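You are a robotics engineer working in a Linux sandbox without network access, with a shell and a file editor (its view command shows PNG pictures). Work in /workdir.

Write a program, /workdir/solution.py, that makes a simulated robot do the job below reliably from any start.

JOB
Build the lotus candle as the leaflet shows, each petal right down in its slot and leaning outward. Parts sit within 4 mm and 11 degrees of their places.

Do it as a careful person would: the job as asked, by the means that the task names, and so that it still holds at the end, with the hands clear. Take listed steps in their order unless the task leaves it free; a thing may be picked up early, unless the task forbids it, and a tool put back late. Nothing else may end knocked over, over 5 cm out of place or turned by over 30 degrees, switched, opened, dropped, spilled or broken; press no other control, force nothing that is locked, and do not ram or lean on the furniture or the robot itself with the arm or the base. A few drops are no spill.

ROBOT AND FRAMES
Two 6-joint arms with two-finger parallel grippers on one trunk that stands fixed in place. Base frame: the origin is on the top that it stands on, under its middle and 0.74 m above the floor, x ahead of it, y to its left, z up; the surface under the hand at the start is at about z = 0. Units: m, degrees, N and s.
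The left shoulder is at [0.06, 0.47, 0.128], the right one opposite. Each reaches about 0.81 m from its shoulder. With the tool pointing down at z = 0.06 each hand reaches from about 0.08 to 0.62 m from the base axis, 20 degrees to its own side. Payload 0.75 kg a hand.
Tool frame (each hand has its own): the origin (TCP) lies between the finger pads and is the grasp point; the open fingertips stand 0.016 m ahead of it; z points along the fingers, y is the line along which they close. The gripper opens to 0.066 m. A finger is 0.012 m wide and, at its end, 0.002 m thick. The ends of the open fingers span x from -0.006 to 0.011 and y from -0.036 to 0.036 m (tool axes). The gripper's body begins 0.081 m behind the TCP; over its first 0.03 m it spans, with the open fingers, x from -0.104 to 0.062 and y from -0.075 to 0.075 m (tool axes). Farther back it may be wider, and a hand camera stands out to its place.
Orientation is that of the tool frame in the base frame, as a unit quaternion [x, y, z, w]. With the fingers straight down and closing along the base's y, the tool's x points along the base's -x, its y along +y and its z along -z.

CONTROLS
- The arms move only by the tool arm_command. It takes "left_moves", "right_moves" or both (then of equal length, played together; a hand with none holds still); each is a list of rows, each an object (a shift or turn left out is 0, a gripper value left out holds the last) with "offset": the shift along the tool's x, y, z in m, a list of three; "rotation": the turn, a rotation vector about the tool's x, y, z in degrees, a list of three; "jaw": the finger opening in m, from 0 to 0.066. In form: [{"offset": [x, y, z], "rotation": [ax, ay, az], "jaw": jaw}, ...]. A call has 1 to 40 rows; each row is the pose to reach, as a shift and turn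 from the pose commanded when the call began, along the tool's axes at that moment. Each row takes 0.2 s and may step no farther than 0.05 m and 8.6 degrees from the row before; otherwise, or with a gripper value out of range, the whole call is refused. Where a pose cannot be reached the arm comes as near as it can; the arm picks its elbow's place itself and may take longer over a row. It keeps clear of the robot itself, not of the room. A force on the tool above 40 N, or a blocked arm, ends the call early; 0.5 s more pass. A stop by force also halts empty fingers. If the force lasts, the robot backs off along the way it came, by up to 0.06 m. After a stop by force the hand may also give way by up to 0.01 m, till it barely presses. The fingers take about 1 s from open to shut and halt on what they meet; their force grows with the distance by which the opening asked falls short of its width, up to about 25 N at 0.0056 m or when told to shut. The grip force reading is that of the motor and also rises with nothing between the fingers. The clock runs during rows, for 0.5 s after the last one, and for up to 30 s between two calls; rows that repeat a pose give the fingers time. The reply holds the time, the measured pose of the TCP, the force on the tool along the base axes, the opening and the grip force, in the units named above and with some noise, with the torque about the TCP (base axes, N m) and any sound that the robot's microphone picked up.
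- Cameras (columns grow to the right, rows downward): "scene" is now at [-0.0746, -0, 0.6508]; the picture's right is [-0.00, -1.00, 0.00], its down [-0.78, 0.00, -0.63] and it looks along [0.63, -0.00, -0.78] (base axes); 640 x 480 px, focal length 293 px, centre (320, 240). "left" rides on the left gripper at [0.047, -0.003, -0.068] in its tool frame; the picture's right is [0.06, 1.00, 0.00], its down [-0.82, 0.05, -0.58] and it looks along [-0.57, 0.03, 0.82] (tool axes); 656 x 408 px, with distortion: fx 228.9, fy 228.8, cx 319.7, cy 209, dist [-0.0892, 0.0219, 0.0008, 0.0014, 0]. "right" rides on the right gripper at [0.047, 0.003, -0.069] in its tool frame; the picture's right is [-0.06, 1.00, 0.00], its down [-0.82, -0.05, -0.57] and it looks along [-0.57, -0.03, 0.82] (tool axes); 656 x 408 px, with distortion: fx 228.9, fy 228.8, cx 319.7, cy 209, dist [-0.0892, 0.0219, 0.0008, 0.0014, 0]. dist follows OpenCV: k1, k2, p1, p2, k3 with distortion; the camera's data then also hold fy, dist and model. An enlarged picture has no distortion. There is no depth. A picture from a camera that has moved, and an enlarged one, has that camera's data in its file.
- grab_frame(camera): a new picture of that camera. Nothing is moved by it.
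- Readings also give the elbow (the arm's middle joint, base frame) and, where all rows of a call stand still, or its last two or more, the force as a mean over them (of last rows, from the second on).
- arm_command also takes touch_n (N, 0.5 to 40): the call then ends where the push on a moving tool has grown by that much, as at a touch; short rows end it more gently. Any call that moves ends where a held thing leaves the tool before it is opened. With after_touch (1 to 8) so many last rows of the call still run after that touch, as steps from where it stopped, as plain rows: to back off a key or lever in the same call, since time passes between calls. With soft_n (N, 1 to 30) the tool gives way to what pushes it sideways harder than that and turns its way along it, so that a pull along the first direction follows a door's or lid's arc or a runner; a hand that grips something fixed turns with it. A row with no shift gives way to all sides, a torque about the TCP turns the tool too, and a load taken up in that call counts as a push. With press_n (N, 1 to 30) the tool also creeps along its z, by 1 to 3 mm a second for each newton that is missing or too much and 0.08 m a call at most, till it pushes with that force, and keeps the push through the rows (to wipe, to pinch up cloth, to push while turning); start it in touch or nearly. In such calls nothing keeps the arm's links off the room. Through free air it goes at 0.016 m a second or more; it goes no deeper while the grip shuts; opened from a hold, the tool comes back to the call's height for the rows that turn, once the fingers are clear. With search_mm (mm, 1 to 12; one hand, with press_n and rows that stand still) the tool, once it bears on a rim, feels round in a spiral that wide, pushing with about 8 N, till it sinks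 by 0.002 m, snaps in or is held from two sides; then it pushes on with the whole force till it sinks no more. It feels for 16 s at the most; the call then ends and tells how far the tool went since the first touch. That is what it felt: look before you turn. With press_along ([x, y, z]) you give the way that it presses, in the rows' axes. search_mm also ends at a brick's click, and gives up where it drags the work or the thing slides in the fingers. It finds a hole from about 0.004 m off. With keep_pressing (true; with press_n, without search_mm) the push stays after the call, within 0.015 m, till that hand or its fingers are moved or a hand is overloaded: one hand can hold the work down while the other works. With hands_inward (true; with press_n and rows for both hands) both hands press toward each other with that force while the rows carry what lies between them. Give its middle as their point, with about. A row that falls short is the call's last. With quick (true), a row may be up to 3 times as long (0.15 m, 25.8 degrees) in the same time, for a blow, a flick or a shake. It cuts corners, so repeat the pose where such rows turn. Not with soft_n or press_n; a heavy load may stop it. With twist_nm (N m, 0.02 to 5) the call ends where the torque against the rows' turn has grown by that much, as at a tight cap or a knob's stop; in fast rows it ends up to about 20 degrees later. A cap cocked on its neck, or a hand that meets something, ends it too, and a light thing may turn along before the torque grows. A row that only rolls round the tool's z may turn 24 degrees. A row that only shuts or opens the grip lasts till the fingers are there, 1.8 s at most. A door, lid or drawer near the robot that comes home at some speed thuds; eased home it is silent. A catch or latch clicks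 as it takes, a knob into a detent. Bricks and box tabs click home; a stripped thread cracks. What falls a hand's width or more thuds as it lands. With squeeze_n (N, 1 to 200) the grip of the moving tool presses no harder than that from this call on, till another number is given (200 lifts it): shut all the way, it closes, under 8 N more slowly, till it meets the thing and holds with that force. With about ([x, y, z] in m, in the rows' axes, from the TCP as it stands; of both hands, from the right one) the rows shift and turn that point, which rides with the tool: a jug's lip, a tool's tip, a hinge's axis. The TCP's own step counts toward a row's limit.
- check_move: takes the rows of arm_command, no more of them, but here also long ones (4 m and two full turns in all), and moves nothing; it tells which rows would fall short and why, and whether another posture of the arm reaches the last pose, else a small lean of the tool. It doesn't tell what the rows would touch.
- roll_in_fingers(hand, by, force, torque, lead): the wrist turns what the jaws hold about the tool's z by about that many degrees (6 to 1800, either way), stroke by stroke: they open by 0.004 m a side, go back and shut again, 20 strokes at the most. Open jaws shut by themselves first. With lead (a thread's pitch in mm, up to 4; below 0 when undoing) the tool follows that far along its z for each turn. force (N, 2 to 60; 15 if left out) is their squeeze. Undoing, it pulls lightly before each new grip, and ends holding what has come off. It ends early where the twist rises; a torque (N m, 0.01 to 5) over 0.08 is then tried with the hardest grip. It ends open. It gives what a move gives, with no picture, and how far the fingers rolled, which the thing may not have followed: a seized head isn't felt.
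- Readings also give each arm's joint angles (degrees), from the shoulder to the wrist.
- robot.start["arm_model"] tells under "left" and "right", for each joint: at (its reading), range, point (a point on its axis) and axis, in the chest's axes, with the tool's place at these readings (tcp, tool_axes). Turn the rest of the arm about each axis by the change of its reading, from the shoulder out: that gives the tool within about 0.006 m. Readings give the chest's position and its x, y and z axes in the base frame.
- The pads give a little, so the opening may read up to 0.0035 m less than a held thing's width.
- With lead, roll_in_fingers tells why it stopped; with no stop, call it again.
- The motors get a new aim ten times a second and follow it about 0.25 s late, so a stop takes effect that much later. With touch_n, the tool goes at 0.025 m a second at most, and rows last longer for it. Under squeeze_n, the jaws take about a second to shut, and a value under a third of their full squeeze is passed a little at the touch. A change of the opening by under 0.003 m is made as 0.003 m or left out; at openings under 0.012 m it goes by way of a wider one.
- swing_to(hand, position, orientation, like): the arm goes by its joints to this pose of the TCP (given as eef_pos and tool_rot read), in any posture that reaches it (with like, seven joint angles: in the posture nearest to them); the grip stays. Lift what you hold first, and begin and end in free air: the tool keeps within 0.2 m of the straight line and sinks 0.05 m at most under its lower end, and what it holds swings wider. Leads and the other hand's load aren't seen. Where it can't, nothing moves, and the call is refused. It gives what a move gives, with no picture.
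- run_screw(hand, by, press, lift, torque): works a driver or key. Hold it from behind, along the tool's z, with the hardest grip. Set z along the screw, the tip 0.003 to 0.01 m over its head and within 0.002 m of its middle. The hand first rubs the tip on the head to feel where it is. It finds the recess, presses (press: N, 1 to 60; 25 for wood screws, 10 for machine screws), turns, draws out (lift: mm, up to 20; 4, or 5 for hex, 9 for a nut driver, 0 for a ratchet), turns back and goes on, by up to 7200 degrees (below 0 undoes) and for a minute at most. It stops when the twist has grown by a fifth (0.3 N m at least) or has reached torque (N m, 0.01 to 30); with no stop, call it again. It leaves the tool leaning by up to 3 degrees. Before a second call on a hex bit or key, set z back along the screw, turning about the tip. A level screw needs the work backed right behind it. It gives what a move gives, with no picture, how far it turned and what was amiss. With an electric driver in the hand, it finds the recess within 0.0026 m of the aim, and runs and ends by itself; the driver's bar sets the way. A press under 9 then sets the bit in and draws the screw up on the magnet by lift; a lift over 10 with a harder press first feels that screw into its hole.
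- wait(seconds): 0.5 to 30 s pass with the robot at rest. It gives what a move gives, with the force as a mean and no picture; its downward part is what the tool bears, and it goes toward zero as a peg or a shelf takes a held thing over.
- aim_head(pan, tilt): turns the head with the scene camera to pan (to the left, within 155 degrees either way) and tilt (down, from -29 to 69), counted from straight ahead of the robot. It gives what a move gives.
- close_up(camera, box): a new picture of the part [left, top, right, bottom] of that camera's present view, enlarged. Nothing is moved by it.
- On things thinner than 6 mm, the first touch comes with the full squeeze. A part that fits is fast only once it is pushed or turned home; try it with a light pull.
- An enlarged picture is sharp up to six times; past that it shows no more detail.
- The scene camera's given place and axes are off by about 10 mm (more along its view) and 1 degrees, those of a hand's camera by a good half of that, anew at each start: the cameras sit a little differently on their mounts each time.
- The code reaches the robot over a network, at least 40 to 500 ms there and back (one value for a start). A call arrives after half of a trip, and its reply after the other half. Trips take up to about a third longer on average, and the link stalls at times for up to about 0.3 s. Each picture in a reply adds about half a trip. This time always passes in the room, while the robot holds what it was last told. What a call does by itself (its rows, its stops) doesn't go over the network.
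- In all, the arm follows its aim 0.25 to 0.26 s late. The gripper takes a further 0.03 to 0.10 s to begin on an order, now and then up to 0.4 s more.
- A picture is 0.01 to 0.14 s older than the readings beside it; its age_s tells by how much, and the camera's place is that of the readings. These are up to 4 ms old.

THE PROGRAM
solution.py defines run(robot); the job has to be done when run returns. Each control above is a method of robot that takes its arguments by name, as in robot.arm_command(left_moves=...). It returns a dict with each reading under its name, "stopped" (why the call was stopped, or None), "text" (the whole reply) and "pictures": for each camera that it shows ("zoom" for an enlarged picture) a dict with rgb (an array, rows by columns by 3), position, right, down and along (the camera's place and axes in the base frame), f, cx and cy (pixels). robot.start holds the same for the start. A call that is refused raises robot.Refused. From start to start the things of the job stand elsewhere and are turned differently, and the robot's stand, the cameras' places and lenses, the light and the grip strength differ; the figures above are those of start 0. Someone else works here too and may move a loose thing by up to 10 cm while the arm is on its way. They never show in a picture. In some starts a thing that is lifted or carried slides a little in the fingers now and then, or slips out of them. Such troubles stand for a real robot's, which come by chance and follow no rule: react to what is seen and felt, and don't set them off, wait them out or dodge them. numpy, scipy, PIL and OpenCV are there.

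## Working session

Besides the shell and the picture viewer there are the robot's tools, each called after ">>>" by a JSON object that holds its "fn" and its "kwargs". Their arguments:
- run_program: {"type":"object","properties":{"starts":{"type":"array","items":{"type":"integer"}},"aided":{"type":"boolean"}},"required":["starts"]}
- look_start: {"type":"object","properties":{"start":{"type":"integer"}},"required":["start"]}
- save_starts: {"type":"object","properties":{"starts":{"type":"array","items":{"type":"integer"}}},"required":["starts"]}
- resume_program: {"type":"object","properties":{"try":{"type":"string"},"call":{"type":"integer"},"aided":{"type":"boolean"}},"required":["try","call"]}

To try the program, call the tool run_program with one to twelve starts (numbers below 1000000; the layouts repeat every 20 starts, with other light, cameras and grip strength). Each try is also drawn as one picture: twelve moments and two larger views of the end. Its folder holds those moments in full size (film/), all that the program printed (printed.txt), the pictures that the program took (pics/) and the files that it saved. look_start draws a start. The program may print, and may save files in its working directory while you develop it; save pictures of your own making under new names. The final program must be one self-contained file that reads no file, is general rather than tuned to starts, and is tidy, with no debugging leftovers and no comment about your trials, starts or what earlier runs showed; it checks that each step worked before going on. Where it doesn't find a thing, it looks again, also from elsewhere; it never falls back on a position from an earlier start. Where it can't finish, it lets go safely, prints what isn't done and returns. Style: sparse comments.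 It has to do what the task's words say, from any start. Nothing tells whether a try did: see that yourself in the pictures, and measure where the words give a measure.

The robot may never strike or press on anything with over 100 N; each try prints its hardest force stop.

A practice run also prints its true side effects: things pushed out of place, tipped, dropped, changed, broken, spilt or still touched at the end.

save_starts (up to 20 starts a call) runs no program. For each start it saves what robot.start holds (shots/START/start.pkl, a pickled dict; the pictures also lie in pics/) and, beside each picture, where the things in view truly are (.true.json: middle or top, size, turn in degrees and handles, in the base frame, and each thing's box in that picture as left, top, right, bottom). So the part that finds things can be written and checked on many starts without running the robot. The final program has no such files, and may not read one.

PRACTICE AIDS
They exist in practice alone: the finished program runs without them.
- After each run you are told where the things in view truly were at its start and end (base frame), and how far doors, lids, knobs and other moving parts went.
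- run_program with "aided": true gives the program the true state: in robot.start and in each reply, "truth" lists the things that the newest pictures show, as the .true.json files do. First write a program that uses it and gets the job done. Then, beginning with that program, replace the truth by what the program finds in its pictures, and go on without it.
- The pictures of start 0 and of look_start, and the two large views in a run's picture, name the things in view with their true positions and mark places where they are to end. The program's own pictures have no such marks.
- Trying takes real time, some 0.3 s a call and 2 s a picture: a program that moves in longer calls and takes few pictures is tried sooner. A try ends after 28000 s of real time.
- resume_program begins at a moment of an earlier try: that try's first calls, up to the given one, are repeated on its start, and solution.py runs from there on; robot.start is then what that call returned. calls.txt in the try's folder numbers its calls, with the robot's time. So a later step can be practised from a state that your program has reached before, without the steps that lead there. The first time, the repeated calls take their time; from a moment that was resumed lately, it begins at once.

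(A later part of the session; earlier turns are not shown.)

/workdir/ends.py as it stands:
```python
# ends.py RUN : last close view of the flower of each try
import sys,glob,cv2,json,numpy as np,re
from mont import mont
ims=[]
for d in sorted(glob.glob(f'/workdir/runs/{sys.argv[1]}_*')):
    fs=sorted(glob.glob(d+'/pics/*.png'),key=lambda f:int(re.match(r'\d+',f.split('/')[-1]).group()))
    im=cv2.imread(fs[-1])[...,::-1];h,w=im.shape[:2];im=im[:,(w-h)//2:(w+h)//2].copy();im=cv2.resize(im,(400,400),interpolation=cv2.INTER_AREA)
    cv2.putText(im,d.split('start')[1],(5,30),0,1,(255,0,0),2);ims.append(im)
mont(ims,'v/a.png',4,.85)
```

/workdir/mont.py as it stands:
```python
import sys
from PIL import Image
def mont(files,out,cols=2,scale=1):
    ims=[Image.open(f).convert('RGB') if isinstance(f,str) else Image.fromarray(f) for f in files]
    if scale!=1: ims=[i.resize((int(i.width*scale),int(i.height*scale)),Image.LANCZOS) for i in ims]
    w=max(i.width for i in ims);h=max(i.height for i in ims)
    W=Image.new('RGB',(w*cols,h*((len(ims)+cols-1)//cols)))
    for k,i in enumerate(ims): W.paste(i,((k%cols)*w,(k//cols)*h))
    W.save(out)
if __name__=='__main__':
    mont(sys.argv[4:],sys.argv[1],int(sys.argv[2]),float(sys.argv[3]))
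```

>>> {"fn": "run_program", "kwargs": {"starts": [130,131,132,133,134,135,136,137,138,139]}}

```text
start 130: the program ran to its end; ended at 1238 s after 546 calls; force stops 0; side effects: none; picture: runs/046_start130/film.png
truly, at the start (base frame, m): lotus base middle [0.29, -0.094, 0.026], turned -90.0 degrees; lotus petal middle [0.276, 0.23, 0.035], turned -90.0 degrees; lotus petal middle [0.14, 0.057, 0.002], turned 129.0 degrees; lotus petal middle [0.276, 0.09, 0.035], turned -90.0 degrees; lotus petal middle [0.202, 0.304, 0.002], turned 180.0 degrees; lotus petal middle [0.346, 0.16, 0.035], turned -90.0 degrees; lotus petal middle [0.346, 0.09, 0.035], turned -90.0 degrees; lotus petal middle [0.439, 0.175, 0.019], turned 118.0 degrees; lotus petal middle [0.416, 0.107, 0.035], turned -90.0 degrees; lotus petal middle [0.189, -0.288, 0.002], turned -82.0 degrees; lotus petal middle [0.281, -0.369, 0.039], turned -93.0 degrees; lotus petal middle [0.227, -0.441, 0.015], turned -114.0 degrees; lotus petal middle [0.355, -0.303, 0.039], turned -93.0 degrees; lotus petal middle [0.351, -0.373, 0.039], turned -93.0 degrees; lotus petal middle [0.348, -0.443, 0.039], turned -93.0 degrees; lotus petal middle [0.418, -0.297, 0.038], turned -93.0 degrees
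truly, at the end (base frame, m): lotus base middle [0.29, -0.094, 0.026], turned -90.0 degrees; lotus petal middle [0.207, -0.06, 0.04], turned 67.0 degrees; lotus petal middle [0.372, -0.129, 0.04], turned -113.0 degrees; lotus petal middle [0.373, -0.06, 0.04], turned -68.0 degrees; lotus petal middle [0.323, -0.177, 0.04], turned -158.0 degrees; lotus petal middle [0.325, -0.012, 0.04], turned -23.0 degrees; lotus petal middle [0.207, -0.128, 0.04], turned 112.0 degrees; lotus petal middle [0.255, -0.177, 0.04], turned 157.0 degrees; lotus petal middle [0.256, -0.011, 0.04], turned 22.0 degrees; lotus petal middle [0.35, -0.095, 0.057], turned -90.0 degrees; lotus petal middle [0.32, -0.043, 0.057], turned -30.0 degrees; lotus petal middle [0.259, -0.146, 0.057], turned 150.0 degrees; lotus petal middle [0.32, -0.146, 0.057], turned -150.0 degrees; lotus petal middle [0.26, -0.042, 0.057], turned 30.0 degrees; lotus petal middle [0.23, -0.094, 0.057], turned 90.0 degrees; lotus petal middle [0.313, -0.072, 0.069], turned -45.0 degrees
The blue petal is seated (1 of 19).
The blue petal is seated (2 of 19).
The blue petal is seated (3 of 19).
The blue petal is seated (4 of 19).
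The blue petal is seated (5 of 19).
The blue petal is seated (6 of 19).
The blue petal is seated (7 of 19).
The blue petal is seated (8 of 19).
The pink petal is seated (9 of 19).
The pink petal is seated (10 of 19).
The pink petal is seated (11 of 19).
The pink petal is seated (12 of 19).
The pink petal is seated (13 of 19).
The pink petal is seated (14 of 19).
The white petal is seated (15 of 19).
The white petal is seated (16 of 19).
The white petal is seated (17 of 19).
The white petal is seated (18 of 19).
The candle is seated (19 of 19).
The lotus candle is built.

start 131: the program ran to its end; ended at 1215 s after 585 calls; force stops 0; side effects: none; picture: runs/046_start131/film.png
truly, at the start (base frame, m): lotus base middle [0.355, -0.092, 0.026], turned -92.0 degrees; lotus petal middle [0.24, 0.255, 0.002], turned 140.0 degrees; lotus petal middle [0.302, 0.145, 0.035], turned -89.0 degrees; lotus petal middle [0.304, 0.075, 0.035], turned -89.0 degrees; lotus petal middle [0.333, 0.319, 0.002], turned -107.0 degrees; lotus petal middle [0.372, 0.147, 0.035], turned -89.0 degrees; lotus petal middle [0.374, 0.077, 0.035], turned -89.0 degrees; lotus petal middle [0.461, 0.226, 0.019], turned 69.0 degrees; lotus petal middle [0.443, 0.096, 0.035], turned -89.0 degrees; lotus petal middle [0.294, -0.307, 0.039], turned -96.0 degrees; lotus petal middle [0.286, -0.376, 0.039], turned -96.0 degrees; lotus petal middle [0.278, -0.446, 0.039], turned -96.0 degrees; lotus petal middle [0.363, -0.314, 0.039], turned -96.0 degrees; lotus petal middle [0.356, -0.384, 0.039], turned -96.0 degrees; lotus petal middle [0.348, -0.454, 0.039], turned -96.0 degrees; lotus petal middle [0.427, -0.313, 0.038], turned -96.0 degrees
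truly, at the end (base frame, m): lotus base middle [0.355, -0.092, 0.026], turned -92.0 degrees; lotus petal middle [0.318, -0.174, 0.04], turned 155.0 degrees; lotus petal middle [0.274, -0.055, 0.04], turned 65.0 degrees; lotus petal middle [0.439, -0.062, 0.04], turned -70.0 degrees; lotus petal middle [0.386, -0.177, 0.04], turned -160.0 degrees; lotus petal middle [0.393, -0.011, 0.04], turned -25.0 degrees; lotus petal middle [0.271, -0.123, 0.04], turned 110.0 degrees; lotus petal middle [0.436, -0.13, 0.04], turned -115.0 degrees; lotus petal middle [0.324, -0.009, 0.04], turned 20.0 degrees; lotus petal middle [0.387, -0.042, 0.057], turned -32.0 degrees; lotus petal middle [0.327, -0.039, 0.057], turned 28.0 degrees; lotus petal middle [0.323, -0.143, 0.057], turned 148.0 degrees; lotus petal middle [0.295, -0.09, 0.057], turned 88.0 degrees; lotus petal middle [0.383, -0.145, 0.057], turned -152.0 degrees; lotus petal middle [0.415, -0.095, 0.057], turned -92.0 degrees; lotus petal middle [0.378, -0.116, 0.069], turned -137.0 degrees
The blue petal is seated (1 of 19).
The blue petal is seated (2 of 19).
The blue petal is seated (3 of 19).
The blue petal is seated (4 of 19).
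The blue petal is seated (5 of 19).
The blue petal is seated (6 of 19).
The blue petal is not as expected; looking again.
Trouble: no blue petal where one was seen
The blue petal is seated (7 of 19).
The blue petal is seated (8 of 19).
The pink petal is seated (9 of 19).
The pink petal is seated (10 of 19).
The pink petal is seated (11 of 19).
The pink petal is seated (12 of 19).
The pink petal is seated (13 of 19).
The pink petal is seated (14 of 19).
The white petal is seated (15 of 19).
The white petal is seated (16 of 19).
The white petal is seated (17 of 19).
The white petal is seated (18 of 19).
The candle is seated (19 of 19).
The lotus candle is built.

start 132: the program ran to its end; ended at 989 s after 517 calls; force stops 0; side effects: none; picture: runs/046_start132/film.png
truly, at the start (base frame, m): lotus base middle [0.29, -0.061, 0.026], turned -95.0 degrees; lotus petal middle [0.212, 0.267, 0.035], turned -87.0 degrees; lotus petal middle [0.216, 0.197, 0.035], turned -87.0 degrees; lotus petal middle [0.22, 0.127, 0.035], turned -87.0 degrees; lotus petal middle [0.311, 0.387, 0.002], turned -70.0 degrees; lotus petal middle [0.286, 0.201, 0.035], turned -87.0 degrees; lotus petal middle [0.29, 0.131, 0.035], turned -87.0 degrees; lotus petal middle [0.387, 0.382, 0.002], turned -84.0 degrees; lotus petal middle [0.413, 0.109, 0.002], turned -179.0 degrees; lotus petal middle [0.06, -0.201, 0.002], turned 93.0 degrees; lotus petal middle [0.241, -0.311, 0.039], turned -87.0 degrees; lotus petal middle [0.245, -0.381, 0.039], turned -87.0 degrees; lotus petal middle [0.307, -0.237, 0.039], turned -87.0 degrees; lotus petal middle [0.311, -0.307, 0.039], turned -87.0 degrees; lotus petal middle [0.315, -0.377, 0.039], turned -87.0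 degrees; lotus petal middle [0.369, -0.225, 0.038], turned -87.0 degrees
truly, at the end (base frame, m): lotus base middle [0.29, -0.061, 0.026], turned -95.0 degrees; lotus petal middle [0.331, 0.018, 0.04], turned -28.0 degrees; lotus petal middle [0.263, 0.024, 0.04], turned 17.0 degrees; lotus petal middle [0.204, -0.088, 0.04], turned 107.0 degrees; lotus petal middle [0.316, -0.147, 0.04], turned -163.0 degrees; lotus petal middle [0.21, -0.02, 0.04], turned 62.0 degrees; lotus petal middle [0.375, -0.035, 0.04], turned -73.0 degrees; lotus petal middle [0.248, -0.14, 0.04], turned 152.0 degrees; lotus petal middle [0.369, -0.103, 0.04], turned -118.0 degrees; lotus petal middle [0.265, -0.007, 0.057], turned 25.0 degrees; lotus petal middle [0.349, -0.067, 0.057], turned -95.0 degrees; lotus petal middle [0.324, -0.012, 0.057], turned -35.0 degrees; lotus petal middle [0.23, -0.055, 0.057], turned 85.0 degrees; lotus petal middle [0.255, -0.111, 0.057], turned 145.0 degrees; lotus petal middle [0.315, -0.116, 0.057], turned -155.0 degrees; lotus petal middle [0.315, -0.04, 0.069], turned -50.0 degrees
The blue petal is seated (1 of 19).
The blue petal is seated (2 of 19).
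The blue petal is seated (3 of 19).
The blue petal is seated (4 of 19).
The blue petal is seated (5 of 19).
The blue petal is seated (6 of 19).
The blue petal is seated (7 of 19).
The blue petal is seated (8 of 19).
The pink petal is seated (9 of 19).
The pink petal is seated (10 of 19).
The pink petal is seated (11 of 19).
The pink petal is seated (12 of 19).
The pink petal is seated (13 of 19).
The pink petal is seated (14 of 19).
The white petal is seated (15 of 19).
The white petal is seated (16 of 19).
The white petal is seated (17 of 19).
The white petal is seated (18 of 19).
The candle is seated (19 of 19).
The lotus candle is built.

start 133: the program ran to its end; ended at 1164 s after 521 calls; force stops 0; side effects: none; picture: runs/046_start133/film.png
truly, at the start (base frame, m): lotus base middle [0.338, -0.015, 0.026], turned -84.0 degrees; lotus petal middle [0.244, 0.315, 0.035], turned -96.0 degrees; lotus petal middle [0.237, 0.245, 0.035], turned -96.0 degrees; lotus petal middle [0.145, 0.191, 0.002], turned 78.0 degrees; lotus petal middle [0.278, 0.418, 0.002], turned 154.0 degrees; lotus petal middle [0.306, 0.238, 0.035], turned -96.0 degrees; lotus petal middle [0.299, 0.168, 0.035], turned -96.0 degrees; lotus petal middle [0.437, 0.237, 0.002], turned -150.0 degrees; lotus petal middle [0.37, 0.179, 0.035], turned -96.0 degrees; lotus petal middle [0.224, -0.196, 0.039], turned -100.0 degrees; lotus petal middle [0.212, -0.265, 0.039], turned -100.0 degrees; lotus petal middle [0.2, -0.334, 0.039], turned -100.0 degrees; lotus petal middle [0.293, -0.208, 0.039], turned -100.0 degrees; lotus petal middle [0.281, -0.277, 0.039], turned -100.0 degrees; lotus petal middle [0.269, -0.346, 0.039], turned -100.0 degrees; lotus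 petal middle [0.357, -0.211, 0.038], turned -100.0 degrees
truly, at the end (base frame, m): lotus base middle [0.338, -0.015, 0.026], turned -84.0 degrees; lotus petal middle [0.363, 0.071, 0.04], turned -17.0 degrees; lotus petal middle [0.416, 0.028, 0.04], turned -62.0 degrees; lotus petal middle [0.38, -0.094, 0.04], turned -152.0 degrees; lotus petal middle [0.312, -0.101, 0.04], turned 163.0 degrees; lotus petal middle [0.259, -0.058, 0.04], turned 118.0 degrees; lotus petal middle [0.252, 0.011, 0.04], turned 73.0 degrees; lotus petal middle [0.424, -0.04, 0.04], turned -107.0 degrees; lotus petal middle [0.295, 0.064, 0.04], turned 28.0 degrees; lotus petal middle [0.278, -0.021, 0.057], turned 96.0 degrees; lotus petal middle [0.303, 0.034, 0.057], turned 36.0 degrees; lotus petal middle [0.373, -0.064, 0.057], turned -144.0 degrees; lotus petal middle [0.362, 0.04, 0.057], turned -24.0 degrees; lotus petal middle [0.397, -0.009, 0.057], turned -84.0 degrees; lotus petal middle [0.313, -0.07, 0.057], turned 156.0 degrees; lotus petal middle [0.359, 0.01, 0.069], turned -39.0 degrees
The blue petal is seated (1 of 19).
The blue petal is seated (2 of 19).
The blue petal is seated (3 of 19).
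The blue petal is seated (4 of 19).
The blue petal is seated (5 of 19).
The blue petal is seated (6 of 19).
The blue petal is seated (7 of 19).
The blue petal is seated (8 of 19).
The pink petal is seated (9 of 19).
The pink petal is seated (10 of 19).
The pink petal is seated (11 of 19).
The pink petal is seated (12 of 19).
The pink petal is seated (13 of 19).
The pink petal is seated (14 of 19).
The white petal is seated (15 of 19).
The white petal is seated (16 of 19).
The white petal is seated (17 of 19).
The white petal is seated (18 of 19).
The candle is seated (19 of 19).
The lotus candle is built.

start 134: the program ran to its end; ended at 1137 s after 564 calls; force stops 0; side effects: none; picture: runs/046_start134/film.png
truly, at the start (base frame, m): lotus base middle [0.356, 0.019, 0.026], turned -86.0 degrees; lotus petal middle [0.276, 0.33, 0.035], turned -90.0 degrees; lotus petal middle [0.276, 0.26, 0.035], turned -90.0 degrees; lotus petal middle [0.276, 0.19, 0.035], turned -90.0 degrees; lotus petal middle [0.373, 0.395, 0.002], turned -115.0 degrees; lotus petal middle [0.346, 0.26, 0.035], turned -90.0 degrees; lotus petal middle [0.346, 0.19, 0.035], turned -90.0 degrees; lotus petal middle [0.563, 0.315, 0.002], turned -56.0 degrees; lotus petal middle [0.416, 0.207, 0.035], turned -90.0 degrees; lotus petal middle [0.2, -0.189, 0.039], turned -93.0 degrees; lotus petal middle [0.196, -0.258, 0.039], turned -93.0 degrees; lotus petal middle [0.192, -0.328, 0.039], turned -93.0 degrees; lotus petal middle [0.27, -0.192, 0.039], turned -93.0 degrees; lotus petal middle [0.266, -0.262, 0.039], turned -93.0 degrees; lotus petal middle [0.262, -0.332, 0.039], turned -93.0 degrees; lotus petal middle [0.334, -0.187, 0.038], turned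 -93.0 degrees
truly, at the end (base frame, m): lotus base middle [0.356, 0.019, 0.026], turned -86.0 degrees; lotus petal middle [0.385, 0.104, 0.04], turned -18.0 degrees; lotus petal middle [0.396, -0.061, 0.04], turned -153.0 degrees; lotus petal middle [0.277, -0.021, 0.04], turned 117.0 degrees; lotus petal middle [0.328, -0.066, 0.04], turned 162.0 degrees; lotus petal middle [0.316, 0.099, 0.04], turned 27.0 degrees; lotus petal middle [0.271, 0.048, 0.04], turned 72.0 degrees; lotus petal middle [0.441, -0.009, 0.04], turned -108.0 degrees; lotus petal middle [0.436, 0.059, 0.04], turned -63.0 degrees; lotus petal middle [0.383, 0.073, 0.057], turned -26.0 degrees; lotus petal middle [0.296, 0.015, 0.057], turned 94.0 degrees; lotus petal middle [0.39, -0.031, 0.057], turned -146.0 degrees; lotus petal middle [0.416, 0.024, 0.057], turned -86.0 degrees; lotus petal middle [0.323, 0.069, 0.057], turned 34.0 degrees; lotus petal middle [0.331, -0.035, 0.057], turned 154.0 degrees; lotus petal middle [0.332, 0.041, 0.069], turned 49.0 degrees
The blue petal is seated (1 of 19).
The blue petal is seated (2 of 19).
The blue petal is seated (3 of 19).
The blue petal is seated (4 of 19).
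The blue petal is seated (5 of 19).
The blue petal is seated (6 of 19).
The blue petal is seated (7 of 19).
The blue petal is seated (8 of 19).
The pink petal is seated (9 of 19).
The pink petal is seated (10 of 19).
The pink petal is seated (11 of 19).
The pink petal is seated (12 of 19).
The pink petal is seated (13 of 19).
The pink petal is seated (14 of 19).
The white petal is seated (15 of 19).
The white petal is seated (16 of 19).
The white petal is seated (17 of 19).
The white petal is seated (18 of 19).
The candle is seated (19 of 19).
The lotus candle is built.

start 135: the program ran to its end; ended at 1354 s after 596 calls; force stops 0; side effects: none; picture: runs/046_start135/film.png
truly, at the start (base frame, m): lotus base middle [0.29, -0.05, 0.026], turned -98.0 degrees; lotus petal middle [0.179, 0.286, 0.017], turned -80.0 degrees; lotus petal middle [0.226, 0.21, 0.035], turned -90.0 degrees; lotus petal middle [0.226, 0.14, 0.035], turned -90.0 degrees; lotus petal middle [0.281, 0.383, 0.002], turned -20.0 degrees; lotus petal middle [0.296, 0.21, 0.035], turned -90.0 degrees; lotus petal middle [0.296, 0.14, 0.035], turned -90.0 degrees; lotus petal middle [0.477, 0.284, 0.002], turned -104.0 degrees; lotus petal middle [0.366, 0.157, 0.035], turned -90.0 degrees; lotus petal middle [0.177, -0.288, 0.002], turned -168.0 degrees; lotus petal middle [0.23, -0.348, 0.039], turned -91.0 degrees; lotus petal middle [0.071, -0.237, 0.002], turned 27.0 degrees; lotus petal middle [0.301, -0.279, 0.039], turned -91.0 degrees; lotus petal middle [0.3, -0.349, 0.039], turned -91.0 degrees; lotus petal middle [0.299, -0.419, 0.039], turned -91.0 degrees; lotus petal middle [0.364, -0.271, 0.038], turned -91.0 degrees
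truly, at the end (base frame, m): lotus base middle [0.29, -0.05, 0.026], turned -98.0 degrees; lotus petal middle [0.367, -0.095, 0.04], turned -121.0 degrees; lotus petal middle [0.377, -0.028, 0.04], turned -76.0 degrees; lotus petal middle [0.203, -0.072, 0.04], turned 104.0 degrees; lotus petal middle [0.313, -0.136, 0.04], turned -166.0 degrees; lotus petal middle [0.336, 0.027, 0.04], turned -31.0 degrees; lotus petal middle [0.213, -0.004, 0.04], turned 59.0 degrees; lotus petal middle [0.245, -0.127, 0.04], turned 149.0 degrees; lotus petal middle [0.267, 0.037, 0.04], turned 14.0 degrees; lotus petal middle [0.253, -0.097, 0.057], turned 142.0 degrees; lotus petal middle [0.327, -0.003, 0.057], turned -38.0 degrees; lotus petal middle [0.268, 0.006, 0.057], turned 22.0 degrees; lotus petal middle [0.313, -0.105, 0.057], turned -158.0 degrees; lotus petal middle [0.23, -0.042, 0.057], turned 82.0 degrees; lotus petal middle [0.349, -0.058, 0.057], turned -98.0 degrees; lotus petal middle [0.316, -0.029, 0.069], turned -53.0 degrees
The blue petal is seated (1 of 19).
The blue petal is not as expected; looking again.
The blue petal is seated (2 of 19).
The blue petal is seated (3 of 19).
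The blue petal is seated (4 of 19).
The blue petal is seated (5 of 19).
The blue petal is seated (6 of 19).
The blue petal is seated (7 of 19).
The blue petal is seated (8 of 19).
The pink petal is seated (9 of 19).
The pink petal is seated (10 of 19).
The pink petal is seated (11 of 19).
The pink petal is seated (12 of 19).
The pink petal is seated (13 of 19).
The pink petal is seated (14 of 19).
The white petal is seated (15 of 19).
The white petal is seated (16 of 19).
The white petal is seated (17 of 19).
The white petal is seated (18 of 19).
The candle is seated (19 of 19).
The lotus candle is built.

start 136: the program ran to its end; ended at 1224 s after 593 calls; force stops 0; side effects: none; picture: runs/046_start136/film.png
truly, at the start (base frame, m): lotus base middle [0.35, -0.088, 0.026], turned -99.0 degrees; lotus petal middle [0.221, 0.233, 0.035], turned -75.0 degrees; lotus petal middle [0.239, 0.166, 0.035], turned -75.0 degrees; lotus petal middle [0.258, 0.098, 0.035], turned -75.0 degrees; lotus petal middle [0.288, 0.252, 0.035], turned -75.0 degrees; lotus petal middle [0.307, 0.184, 0.035], turned -75.0 degrees; lotus petal middle [0.325, 0.117, 0.035], turned -75.0 degrees; lotus petal middle [0.569, 0.14, 0.002], turned -134.0 degrees; lotus petal middle [0.388, 0.153, 0.035], turned -75.0 degrees; lotus petal middle [0.243, -0.302, 0.039], turned -86.0 degrees; lotus petal middle [0.248, -0.372, 0.039], turned -86.0 degrees; lotus petal middle [0.195, -0.476, 0.002], turned 158.0 degrees; lotus petal middle [0.313, -0.297, 0.039], turned -86.0 degrees; lotus petal middle [0.318, -0.367, 0.039], turned -86.0 degrees; lotus petal middle [0.322, -0.437, 0.039], turned -86.0 degrees; lotus petal middle [0.376, -0.284, 0.038],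 turned -86.0 degrees
truly, at the end (base frame, m): lotus base middle [0.35, -0.088, 0.026], turned -99.0 degrees; lotus petal middle [0.397, -0.012, 0.04], turned -32.0 degrees; lotus petal middle [0.263, -0.109, 0.04], turned 103.0 degrees; lotus petal middle [0.437, -0.068, 0.04], turned -77.0 degrees; lotus petal middle [0.371, -0.175, 0.04], turned -167.0 degrees; lotus petal middle [0.33, -0.001, 0.04], turned 13.0 degrees; lotus petal middle [0.303, -0.165, 0.04], turned 148.0 degrees; lotus petal middle [0.426, -0.136, 0.04], turned -122.0 degrees; lotus petal middle [0.274, -0.041, 0.04], turned 58.0 degrees; lotus petal middle [0.388, -0.042, 0.057], turned -39.0 degrees; lotus petal middle [0.291, -0.078, 0.057], turned 81.0 degrees; lotus petal middle [0.329, -0.032, 0.057], turned 21.0 degrees; lotus petal middle [0.409, -0.097, 0.057], turned -99.0 degrees; lotus petal middle [0.372, -0.144, 0.057], turned -159.0 degrees; lotus petal middle [0.312, -0.135, 0.057], turned 141.0 degrees; lotus petal middle [0.37, -0.115, 0.069], turned -144.0 degrees
The blue petal is seated (1 of 19).
The blue petal is seated (2 of 19).
The blue petal is seated (3 of 19).
The blue petal is seated (4 of 19).
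The blue petal is seated (5 of 19).
The blue petal is seated (6 of 19).
The blue petal is seated (7 of 19).
The blue petal is seated (8 of 19).
The pink petal is seated (9 of 19).
The pink petal is seated (10 of 19).
The pink petal is seated (11 of 19).
The pink petal is seated (12 of 19).
The pink petal is seated (13 of 19).
The pink petal is seated (14 of 19).
The white petal is seated (15 of 19).
The white petal is seated (16 of 19).
The white petal is seated (17 of 19).
The white petal is seated (18 of 19).
Trouble: stopped in row 6 (right hand): the held thing left the tool; the commanded pose is now the measured one
The candle is seated (19 of 19).
The lotus candle is built.

start 137: the program ran to its end; ended at 1165 s after 576 calls; force stops 0; side effects: none; picture: runs/046_start137/film.png
truly, at the start (base frame, m): lotus base middle [0.346, -0.11, 0.026], turned -91.0 degrees; lotus petal middle [0.203, 0.217, 0.019], turned -107.0 degrees; lotus petal middle [0.246, 0.15, 0.035], turned -86.0 degrees; lotus petal middle [0.251, 0.08, 0.035], turned -86.0 degrees; lotus petal middle [0.377, 0.345, 0.002], turned 113.0 degrees; lotus petal middle [0.316, 0.155, 0.035], turned -86.0 degrees; lotus petal middle [0.321, 0.085, 0.035], turned -86.0 degrees; lotus petal middle [0.411, 0.202, 0.019], turned 58.0 degrees; lotus petal middle [0.389, 0.107, 0.035], turned -86.0 degrees; lotus petal middle [0.292, -0.313, 0.039], turned -108.0 degrees; lotus petal middle [0.27, -0.38, 0.039], turned -108.0 degrees; lotus petal middle [0.249, -0.447, 0.039], turned -108.0 degrees; lotus petal middle [0.358, -0.335, 0.039], turned -108.0 degrees; lotus petal middle [0.337, -0.401, 0.039], turned -108.0 degrees; lotus petal middle [0.316, -0.468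, 0.039], turned -108.0 degrees; lotus petal middle [0.421, -0.345, 0.038], turned -108.0 degrees
truly, at the end (base frame, m): lotus base middle [0.346, -0.11, 0.026], turned -91.0 degrees; lotus petal middle [0.31, -0.191, 0.04], turned 156.0 degrees; lotus petal middle [0.382, -0.027, 0.04], turned -24.0 degrees; lotus petal middle [0.379, -0.193, 0.04], turned -159.0 degrees; lotus petal middle [0.429, -0.145, 0.04], turned -114.0 degrees; lotus petal middle [0.314, -0.026, 0.04], turned 21.0 degrees; lotus petal middle [0.43, -0.077, 0.04], turned -69.0 degrees; lotus petal middle [0.263, -0.143, 0.04], turned 111.0 degrees; lotus petal middle [0.264, -0.074, 0.04], turned 66.0 degrees; lotus petal middle [0.286, -0.108, 0.057], turned 89.0 degrees; lotus petal middle [0.318, -0.057, 0.057], turned 29.0 degrees; lotus petal middle [0.375, -0.162, 0.057], turned -151.0 degrees; lotus petal middle [0.377, -0.058, 0.057], turned -31.0 degrees; lotus petal middle [0.406, -0.111, 0.057], turned -91.0 degrees; lotus petal middle [0.315, -0.161, 0.057], turned 149.0 degrees; lotus petal middle [0.369, -0.134, 0.069], turned -136.0 degrees
The blue petal is seated (1 of 19).
The blue petal is seated (2 of 19).
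The blue petal is seated (3 of 19).
The blue petal is seated (4 of 19).
The blue petal is seated (5 of 19).
The blue petal is seated (6 of 19).
The blue petal is seated (7 of 19).
The blue petal is seated (8 of 19).
The pink petal is seated (9 of 19).
The pink petal is seated (10 of 19).
The pink petal is seated (11 of 19).
The pink petal is seated (12 of 19).
The pink petal is seated (13 of 19).
The pink petal is seated (14 of 19).
The white petal is seated (15 of 19).
The white petal is seated (16 of 19).
The white petal is seated (17 of 19).
The white petal is seated (18 of 19).
The candle is seated (19 of 19).
The lotus candle is built.

start 138: the program ran to its end; ended at 1354 s after 564 calls; force stops 0; side effects: none; picture: runs/046_start138/film.png
truly, at the start (base frame, m): lotus base middle [0.34, -0.114, 0.026], turned -97.0 degrees; lotus petal middle [0.165, 0.225, 0.017], turned -76.0 degrees; lotus petal middle [0.242, 0.184, 0.035], turned -61.0 degrees; lotus petal middle [0.277, 0.123, 0.035], turned -61.0 degrees; lotus petal middle [0.266, 0.329, 0.016], turned 165.0 degrees; lotus petal middle [0.303, 0.218, 0.035], turned -61.0 degrees; lotus petal middle [0.338, 0.157, 0.035], turned -61.0 degrees; lotus petal middle [0.548, 0.183, 0.002], turned -173.0 degrees; lotus petal middle [0.39, 0.207, 0.035], turned -61.0 degrees; lotus petal middle [0.253, -0.336, 0.039], turned -92.0 degrees; lotus petal middle [0.25, -0.406, 0.039], turned -92.0 degrees; lotus petal middle [0.247, -0.476, 0.039], turned -92.0 degrees; lotus petal middle [0.323, -0.339, 0.039], turned -92.0 degrees; lotus petal middle [0.32, -0.409, 0.039], turned -92.0 degrees; lotus petal middle [0.277, -0.549, 0.002], turned -177.0 degrees; lotus petal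 middle [0.386, -0.333, 0.038], turned -92.0 degrees
truly, at the end (base frame, m): lotus base middle [0.341, -0.114, 0.026], turned -97.0 degrees; lotus petal middle [0.296, -0.192, 0.04], turned 150.0 degrees; lotus petal middle [0.254, -0.138, 0.04], turned 105.0 degrees; lotus petal middle [0.364, -0.2, 0.04], turned -165.0 degrees; lotus petal middle [0.385, -0.036, 0.04], turned -30.0 degrees; lotus petal middle [0.317, -0.028, 0.04], turned 15.0 degrees; lotus petal middle [0.427, -0.09, 0.04], turned -75.0 degrees; lotus petal middle [0.419, -0.158, 0.04], turned -120.0 degrees; lotus petal middle [0.263, -0.069, 0.04], turned 60.0 degrees; lotus petal middle [0.364, -0.169, 0.057], turned -157.0 degrees; lotus petal middle [0.281, -0.106, 0.057], turned 83.0 degrees; lotus petal middle [0.377, -0.066, 0.057], turned -37.0 degrees; lotus petal middle [0.4, -0.122, 0.057], turned -97.0 degrees; lotus petal middle [0.305, -0.162, 0.057], turned 143.0 degrees; lotus petal middle [0.318, -0.058, 0.057], turned 23.0 degrees; lotus petal middle [0.361, -0.14, 0.069], turned -142.0 degrees
The blue petal is seated (1 of 19).
The blue petal is seated (2 of 19).
The blue petal is seated (3 of 19).
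The blue petal is seated (4 of 19).
The blue petal is seated (5 of 19).
The blue petal is not as expected; looking again.
The blue petal is seated (6 of 19).
The blue petal is seated (7 of 19).
The blue petal is seated (8 of 19).
The pink petal is seated (9 of 19).
The pink petal is seated (10 of 19).
The pink petal is seated (11 of 19).
The pink petal is seated (12 of 19).
The pink petal is seated (13 of 19).
The pink petal is seated (14 of 19).
The white petal is seated (15 of 19).
The white petal is seated (16 of 19).
The white petal is seated (17 of 19).
The white petal is seated (18 of 19).
The candle is seated (19 of 19).
The lotus candle is built.

start 139: the program ran to its end; ended at 1327 s after 537 calls; force stops 0; side effects: none; picture: runs/046_start139/film.png
truly, at the start (base frame, m): lotus base middle [0.293, -0.029, 0.026], turned -95.0 degrees; lotus petal middle [0.226, 0.28, 0.035], turned -90.0 degrees; lotus petal middle [0.226, 0.21, 0.035], turned -90.0 degrees; lotus petal middle [0.226, 0.14, 0.035], turned -90.0 degrees; lotus petal middle [0.194, 0.355, 0.002], turned 94.0 degrees; lotus petal middle [0.296, 0.21, 0.035], turned -90.0 degrees; lotus petal middle [0.296, 0.14, 0.035], turned -90.0 degrees; lotus petal middle [0.487, 0.271, 0.002], turned 159.0 degrees; lotus petal middle [0.366, 0.157, 0.035], turned -90.0 degrees; lotus petal middle [0.19, -0.256, 0.002], turned -177.0 degrees; lotus petal middle [0.238, -0.306, 0.039], turned -96.0 degrees; lotus petal middle [0.119, -0.357, 0.002], turned 114.0 degrees; lotus petal middle [0.315, -0.244, 0.039], turned -96.0 degrees; lotus petal middle [0.308, -0.314, 0.039], turned -96.0 degrees; lotus petal middle [0.3, -0.383, 0.039], turned -96.0 degrees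; lotus petal middle [0.379, -0.242, 0.038], turned -96.0 degrees
truly, at the end (base frame, m): lotus base middle [0.293, -0.029, 0.026], turned -95.0 degrees; lotus petal middle [0.267, 0.056, 0.04], turned 17.0 degrees; lotus petal middle [0.379, -0.003, 0.04], turned -73.0 degrees; lotus petal middle [0.335, 0.05, 0.04], turned -28.0 degrees; lotus petal middle [0.372, -0.071, 0.04], turned -118.0 degrees; lotus petal middle [0.32, -0.115, 0.04], turned -163.0 degrees; lotus petal middle [0.214, 0.012, 0.04], turned 62.0 degrees; lotus petal middle [0.251, -0.108, 0.04], turned 152.0 degrees; lotus petal middle [0.208, -0.056, 0.04], turned 107.0 degrees; lotus petal middle [0.259, -0.078, 0.057], turned 145.0 degrees; lotus petal middle [0.328, 0.02, 0.057], turned -35.0 degrees; lotus petal middle [0.268, 0.026, 0.057], turned 25.0 degrees; lotus petal middle [0.318, -0.083, 0.057], turned -155.0 degrees; lotus petal middle [0.233, -0.023, 0.057], turned 85.0 degrees; lotus petal middle [0.353, -0.035, 0.057], turned -95.0 degrees; lotus petal middle [0.318, -0.008, 0.069], turned -50.0 degrees
The blue petal is seated (1 of 19).
The blue petal is seated (2 of 19).
The blue petal is seated (3 of 19).
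The blue petal is seated (4 of 19).
The blue petal is seated (5 of 19).
The blue petal is seated (6 of 19).
The blue petal is seated (7 of 19).
The blue petal is seated (8 of 19).
The pink petal is seated (9 of 19).
The pink petal is seated (10 of 19).
The pink petal is seated (11 of 19).
The pink petal is seated (12 of 19).
The pink petal is seated (13 of 19).
The pink petal is seated (14 of 19).
The white petal is seated (15 of 19).
The white petal is seated (16 of 19).
The white petal is seated (17 of 19).
The white petal is seated (18 of 19).
The candle is seated (19 of 19).
The lotus candle is built.
```

```bash
cd /workdir && cp solution.py solution_046.py && python ends.py 046 && python meas.py 046; grep -n -i "left the tool\|thud" -r runs/046_*/calls.txt runs/046_*/printed.txt | cut -c1-200
```

```text
130 0.54 wh 0.7mm 1° (1.00) | wh 1.1mm 1° (1.00) | wh 0.3mm 1° (1.00) | wh 1.5mm 2° (1.00) | wa 2.5mm 1° (0.96)
131 0.61 wh 0.6mm 1° (0.96) | wh 0.9mm 2° (1.00) | wh 0.7mm 1° (0.92) | wh 0.7mm 0° (1.00) | wa 2.0mm 1° (0.94)
132 0.60 wh 0.4mm 1° (1.00) | wh 0.9mm 1° (0.98) | wh 0.5mm 1° (0.93) | wh 0.9mm 0° (1.00) | wa 2.0mm 1° (0.98)
133 0.60 wh 0.8mm 1° (1.00) | wh 0.3mm 1° (0.98) | wh 0.5mm 1° (0.86) | wh 0.4mm 1° (0.95) | wa 2.9mm 1° (0.98)
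134 0.61 wh 1.5mm 2° (0.98) | wh 0.6mm 1° (1.00) | wh 1.1mm 1° (0.98) | wh 1.1mm 1° (1.00) | wa 1.9mm 0° (0.96)
135 0.58 wh 0.6mm 1° (1.00) | wh 0.8mm 1° (1.00) | wh 0.1mm 1° (0.98) | wh 0.3mm 0° (1.00) | wa 2.3mm 1° (0.98)
136 0.66 wh 1.0mm 2° (0.98) | wh 1.0mm 2° (1.00) | wh 1.2mm 1° (0.96) | wh 1.1mm 1° (1.00) | wa 2.3mm 1° (1.00)
137 0.63 wh 0.6mm 1° (0.98) | wh 0.5mm 1° (0.94) | wh 0.4mm 1° (0.90) | wh 0.4mm 0° (0.76) | wa 2.2mm 1° (1.00)
138 0.62 wh 1.0mm 2° (0.98) | wh 0.8mm 1° (0.98) | wh 0.3mm 1° (0.75) | wh 0.7mm 1° (1.00) | wa 2.9mm 1° (0.96)
139 0.58 wh 0.5mm 1° (1.00) | wh 0.9mm 1° (1.00) | wh 1.5mm 3° (0.98) | wh 0.3mm 0° (0.97) | wa 2.8mm 2° (1.00)
runs/046_start136/printed.txt:19:Trouble: stopped in row 6 (right hand): the held thing left the tool; the commanded pose is now the measured one
```

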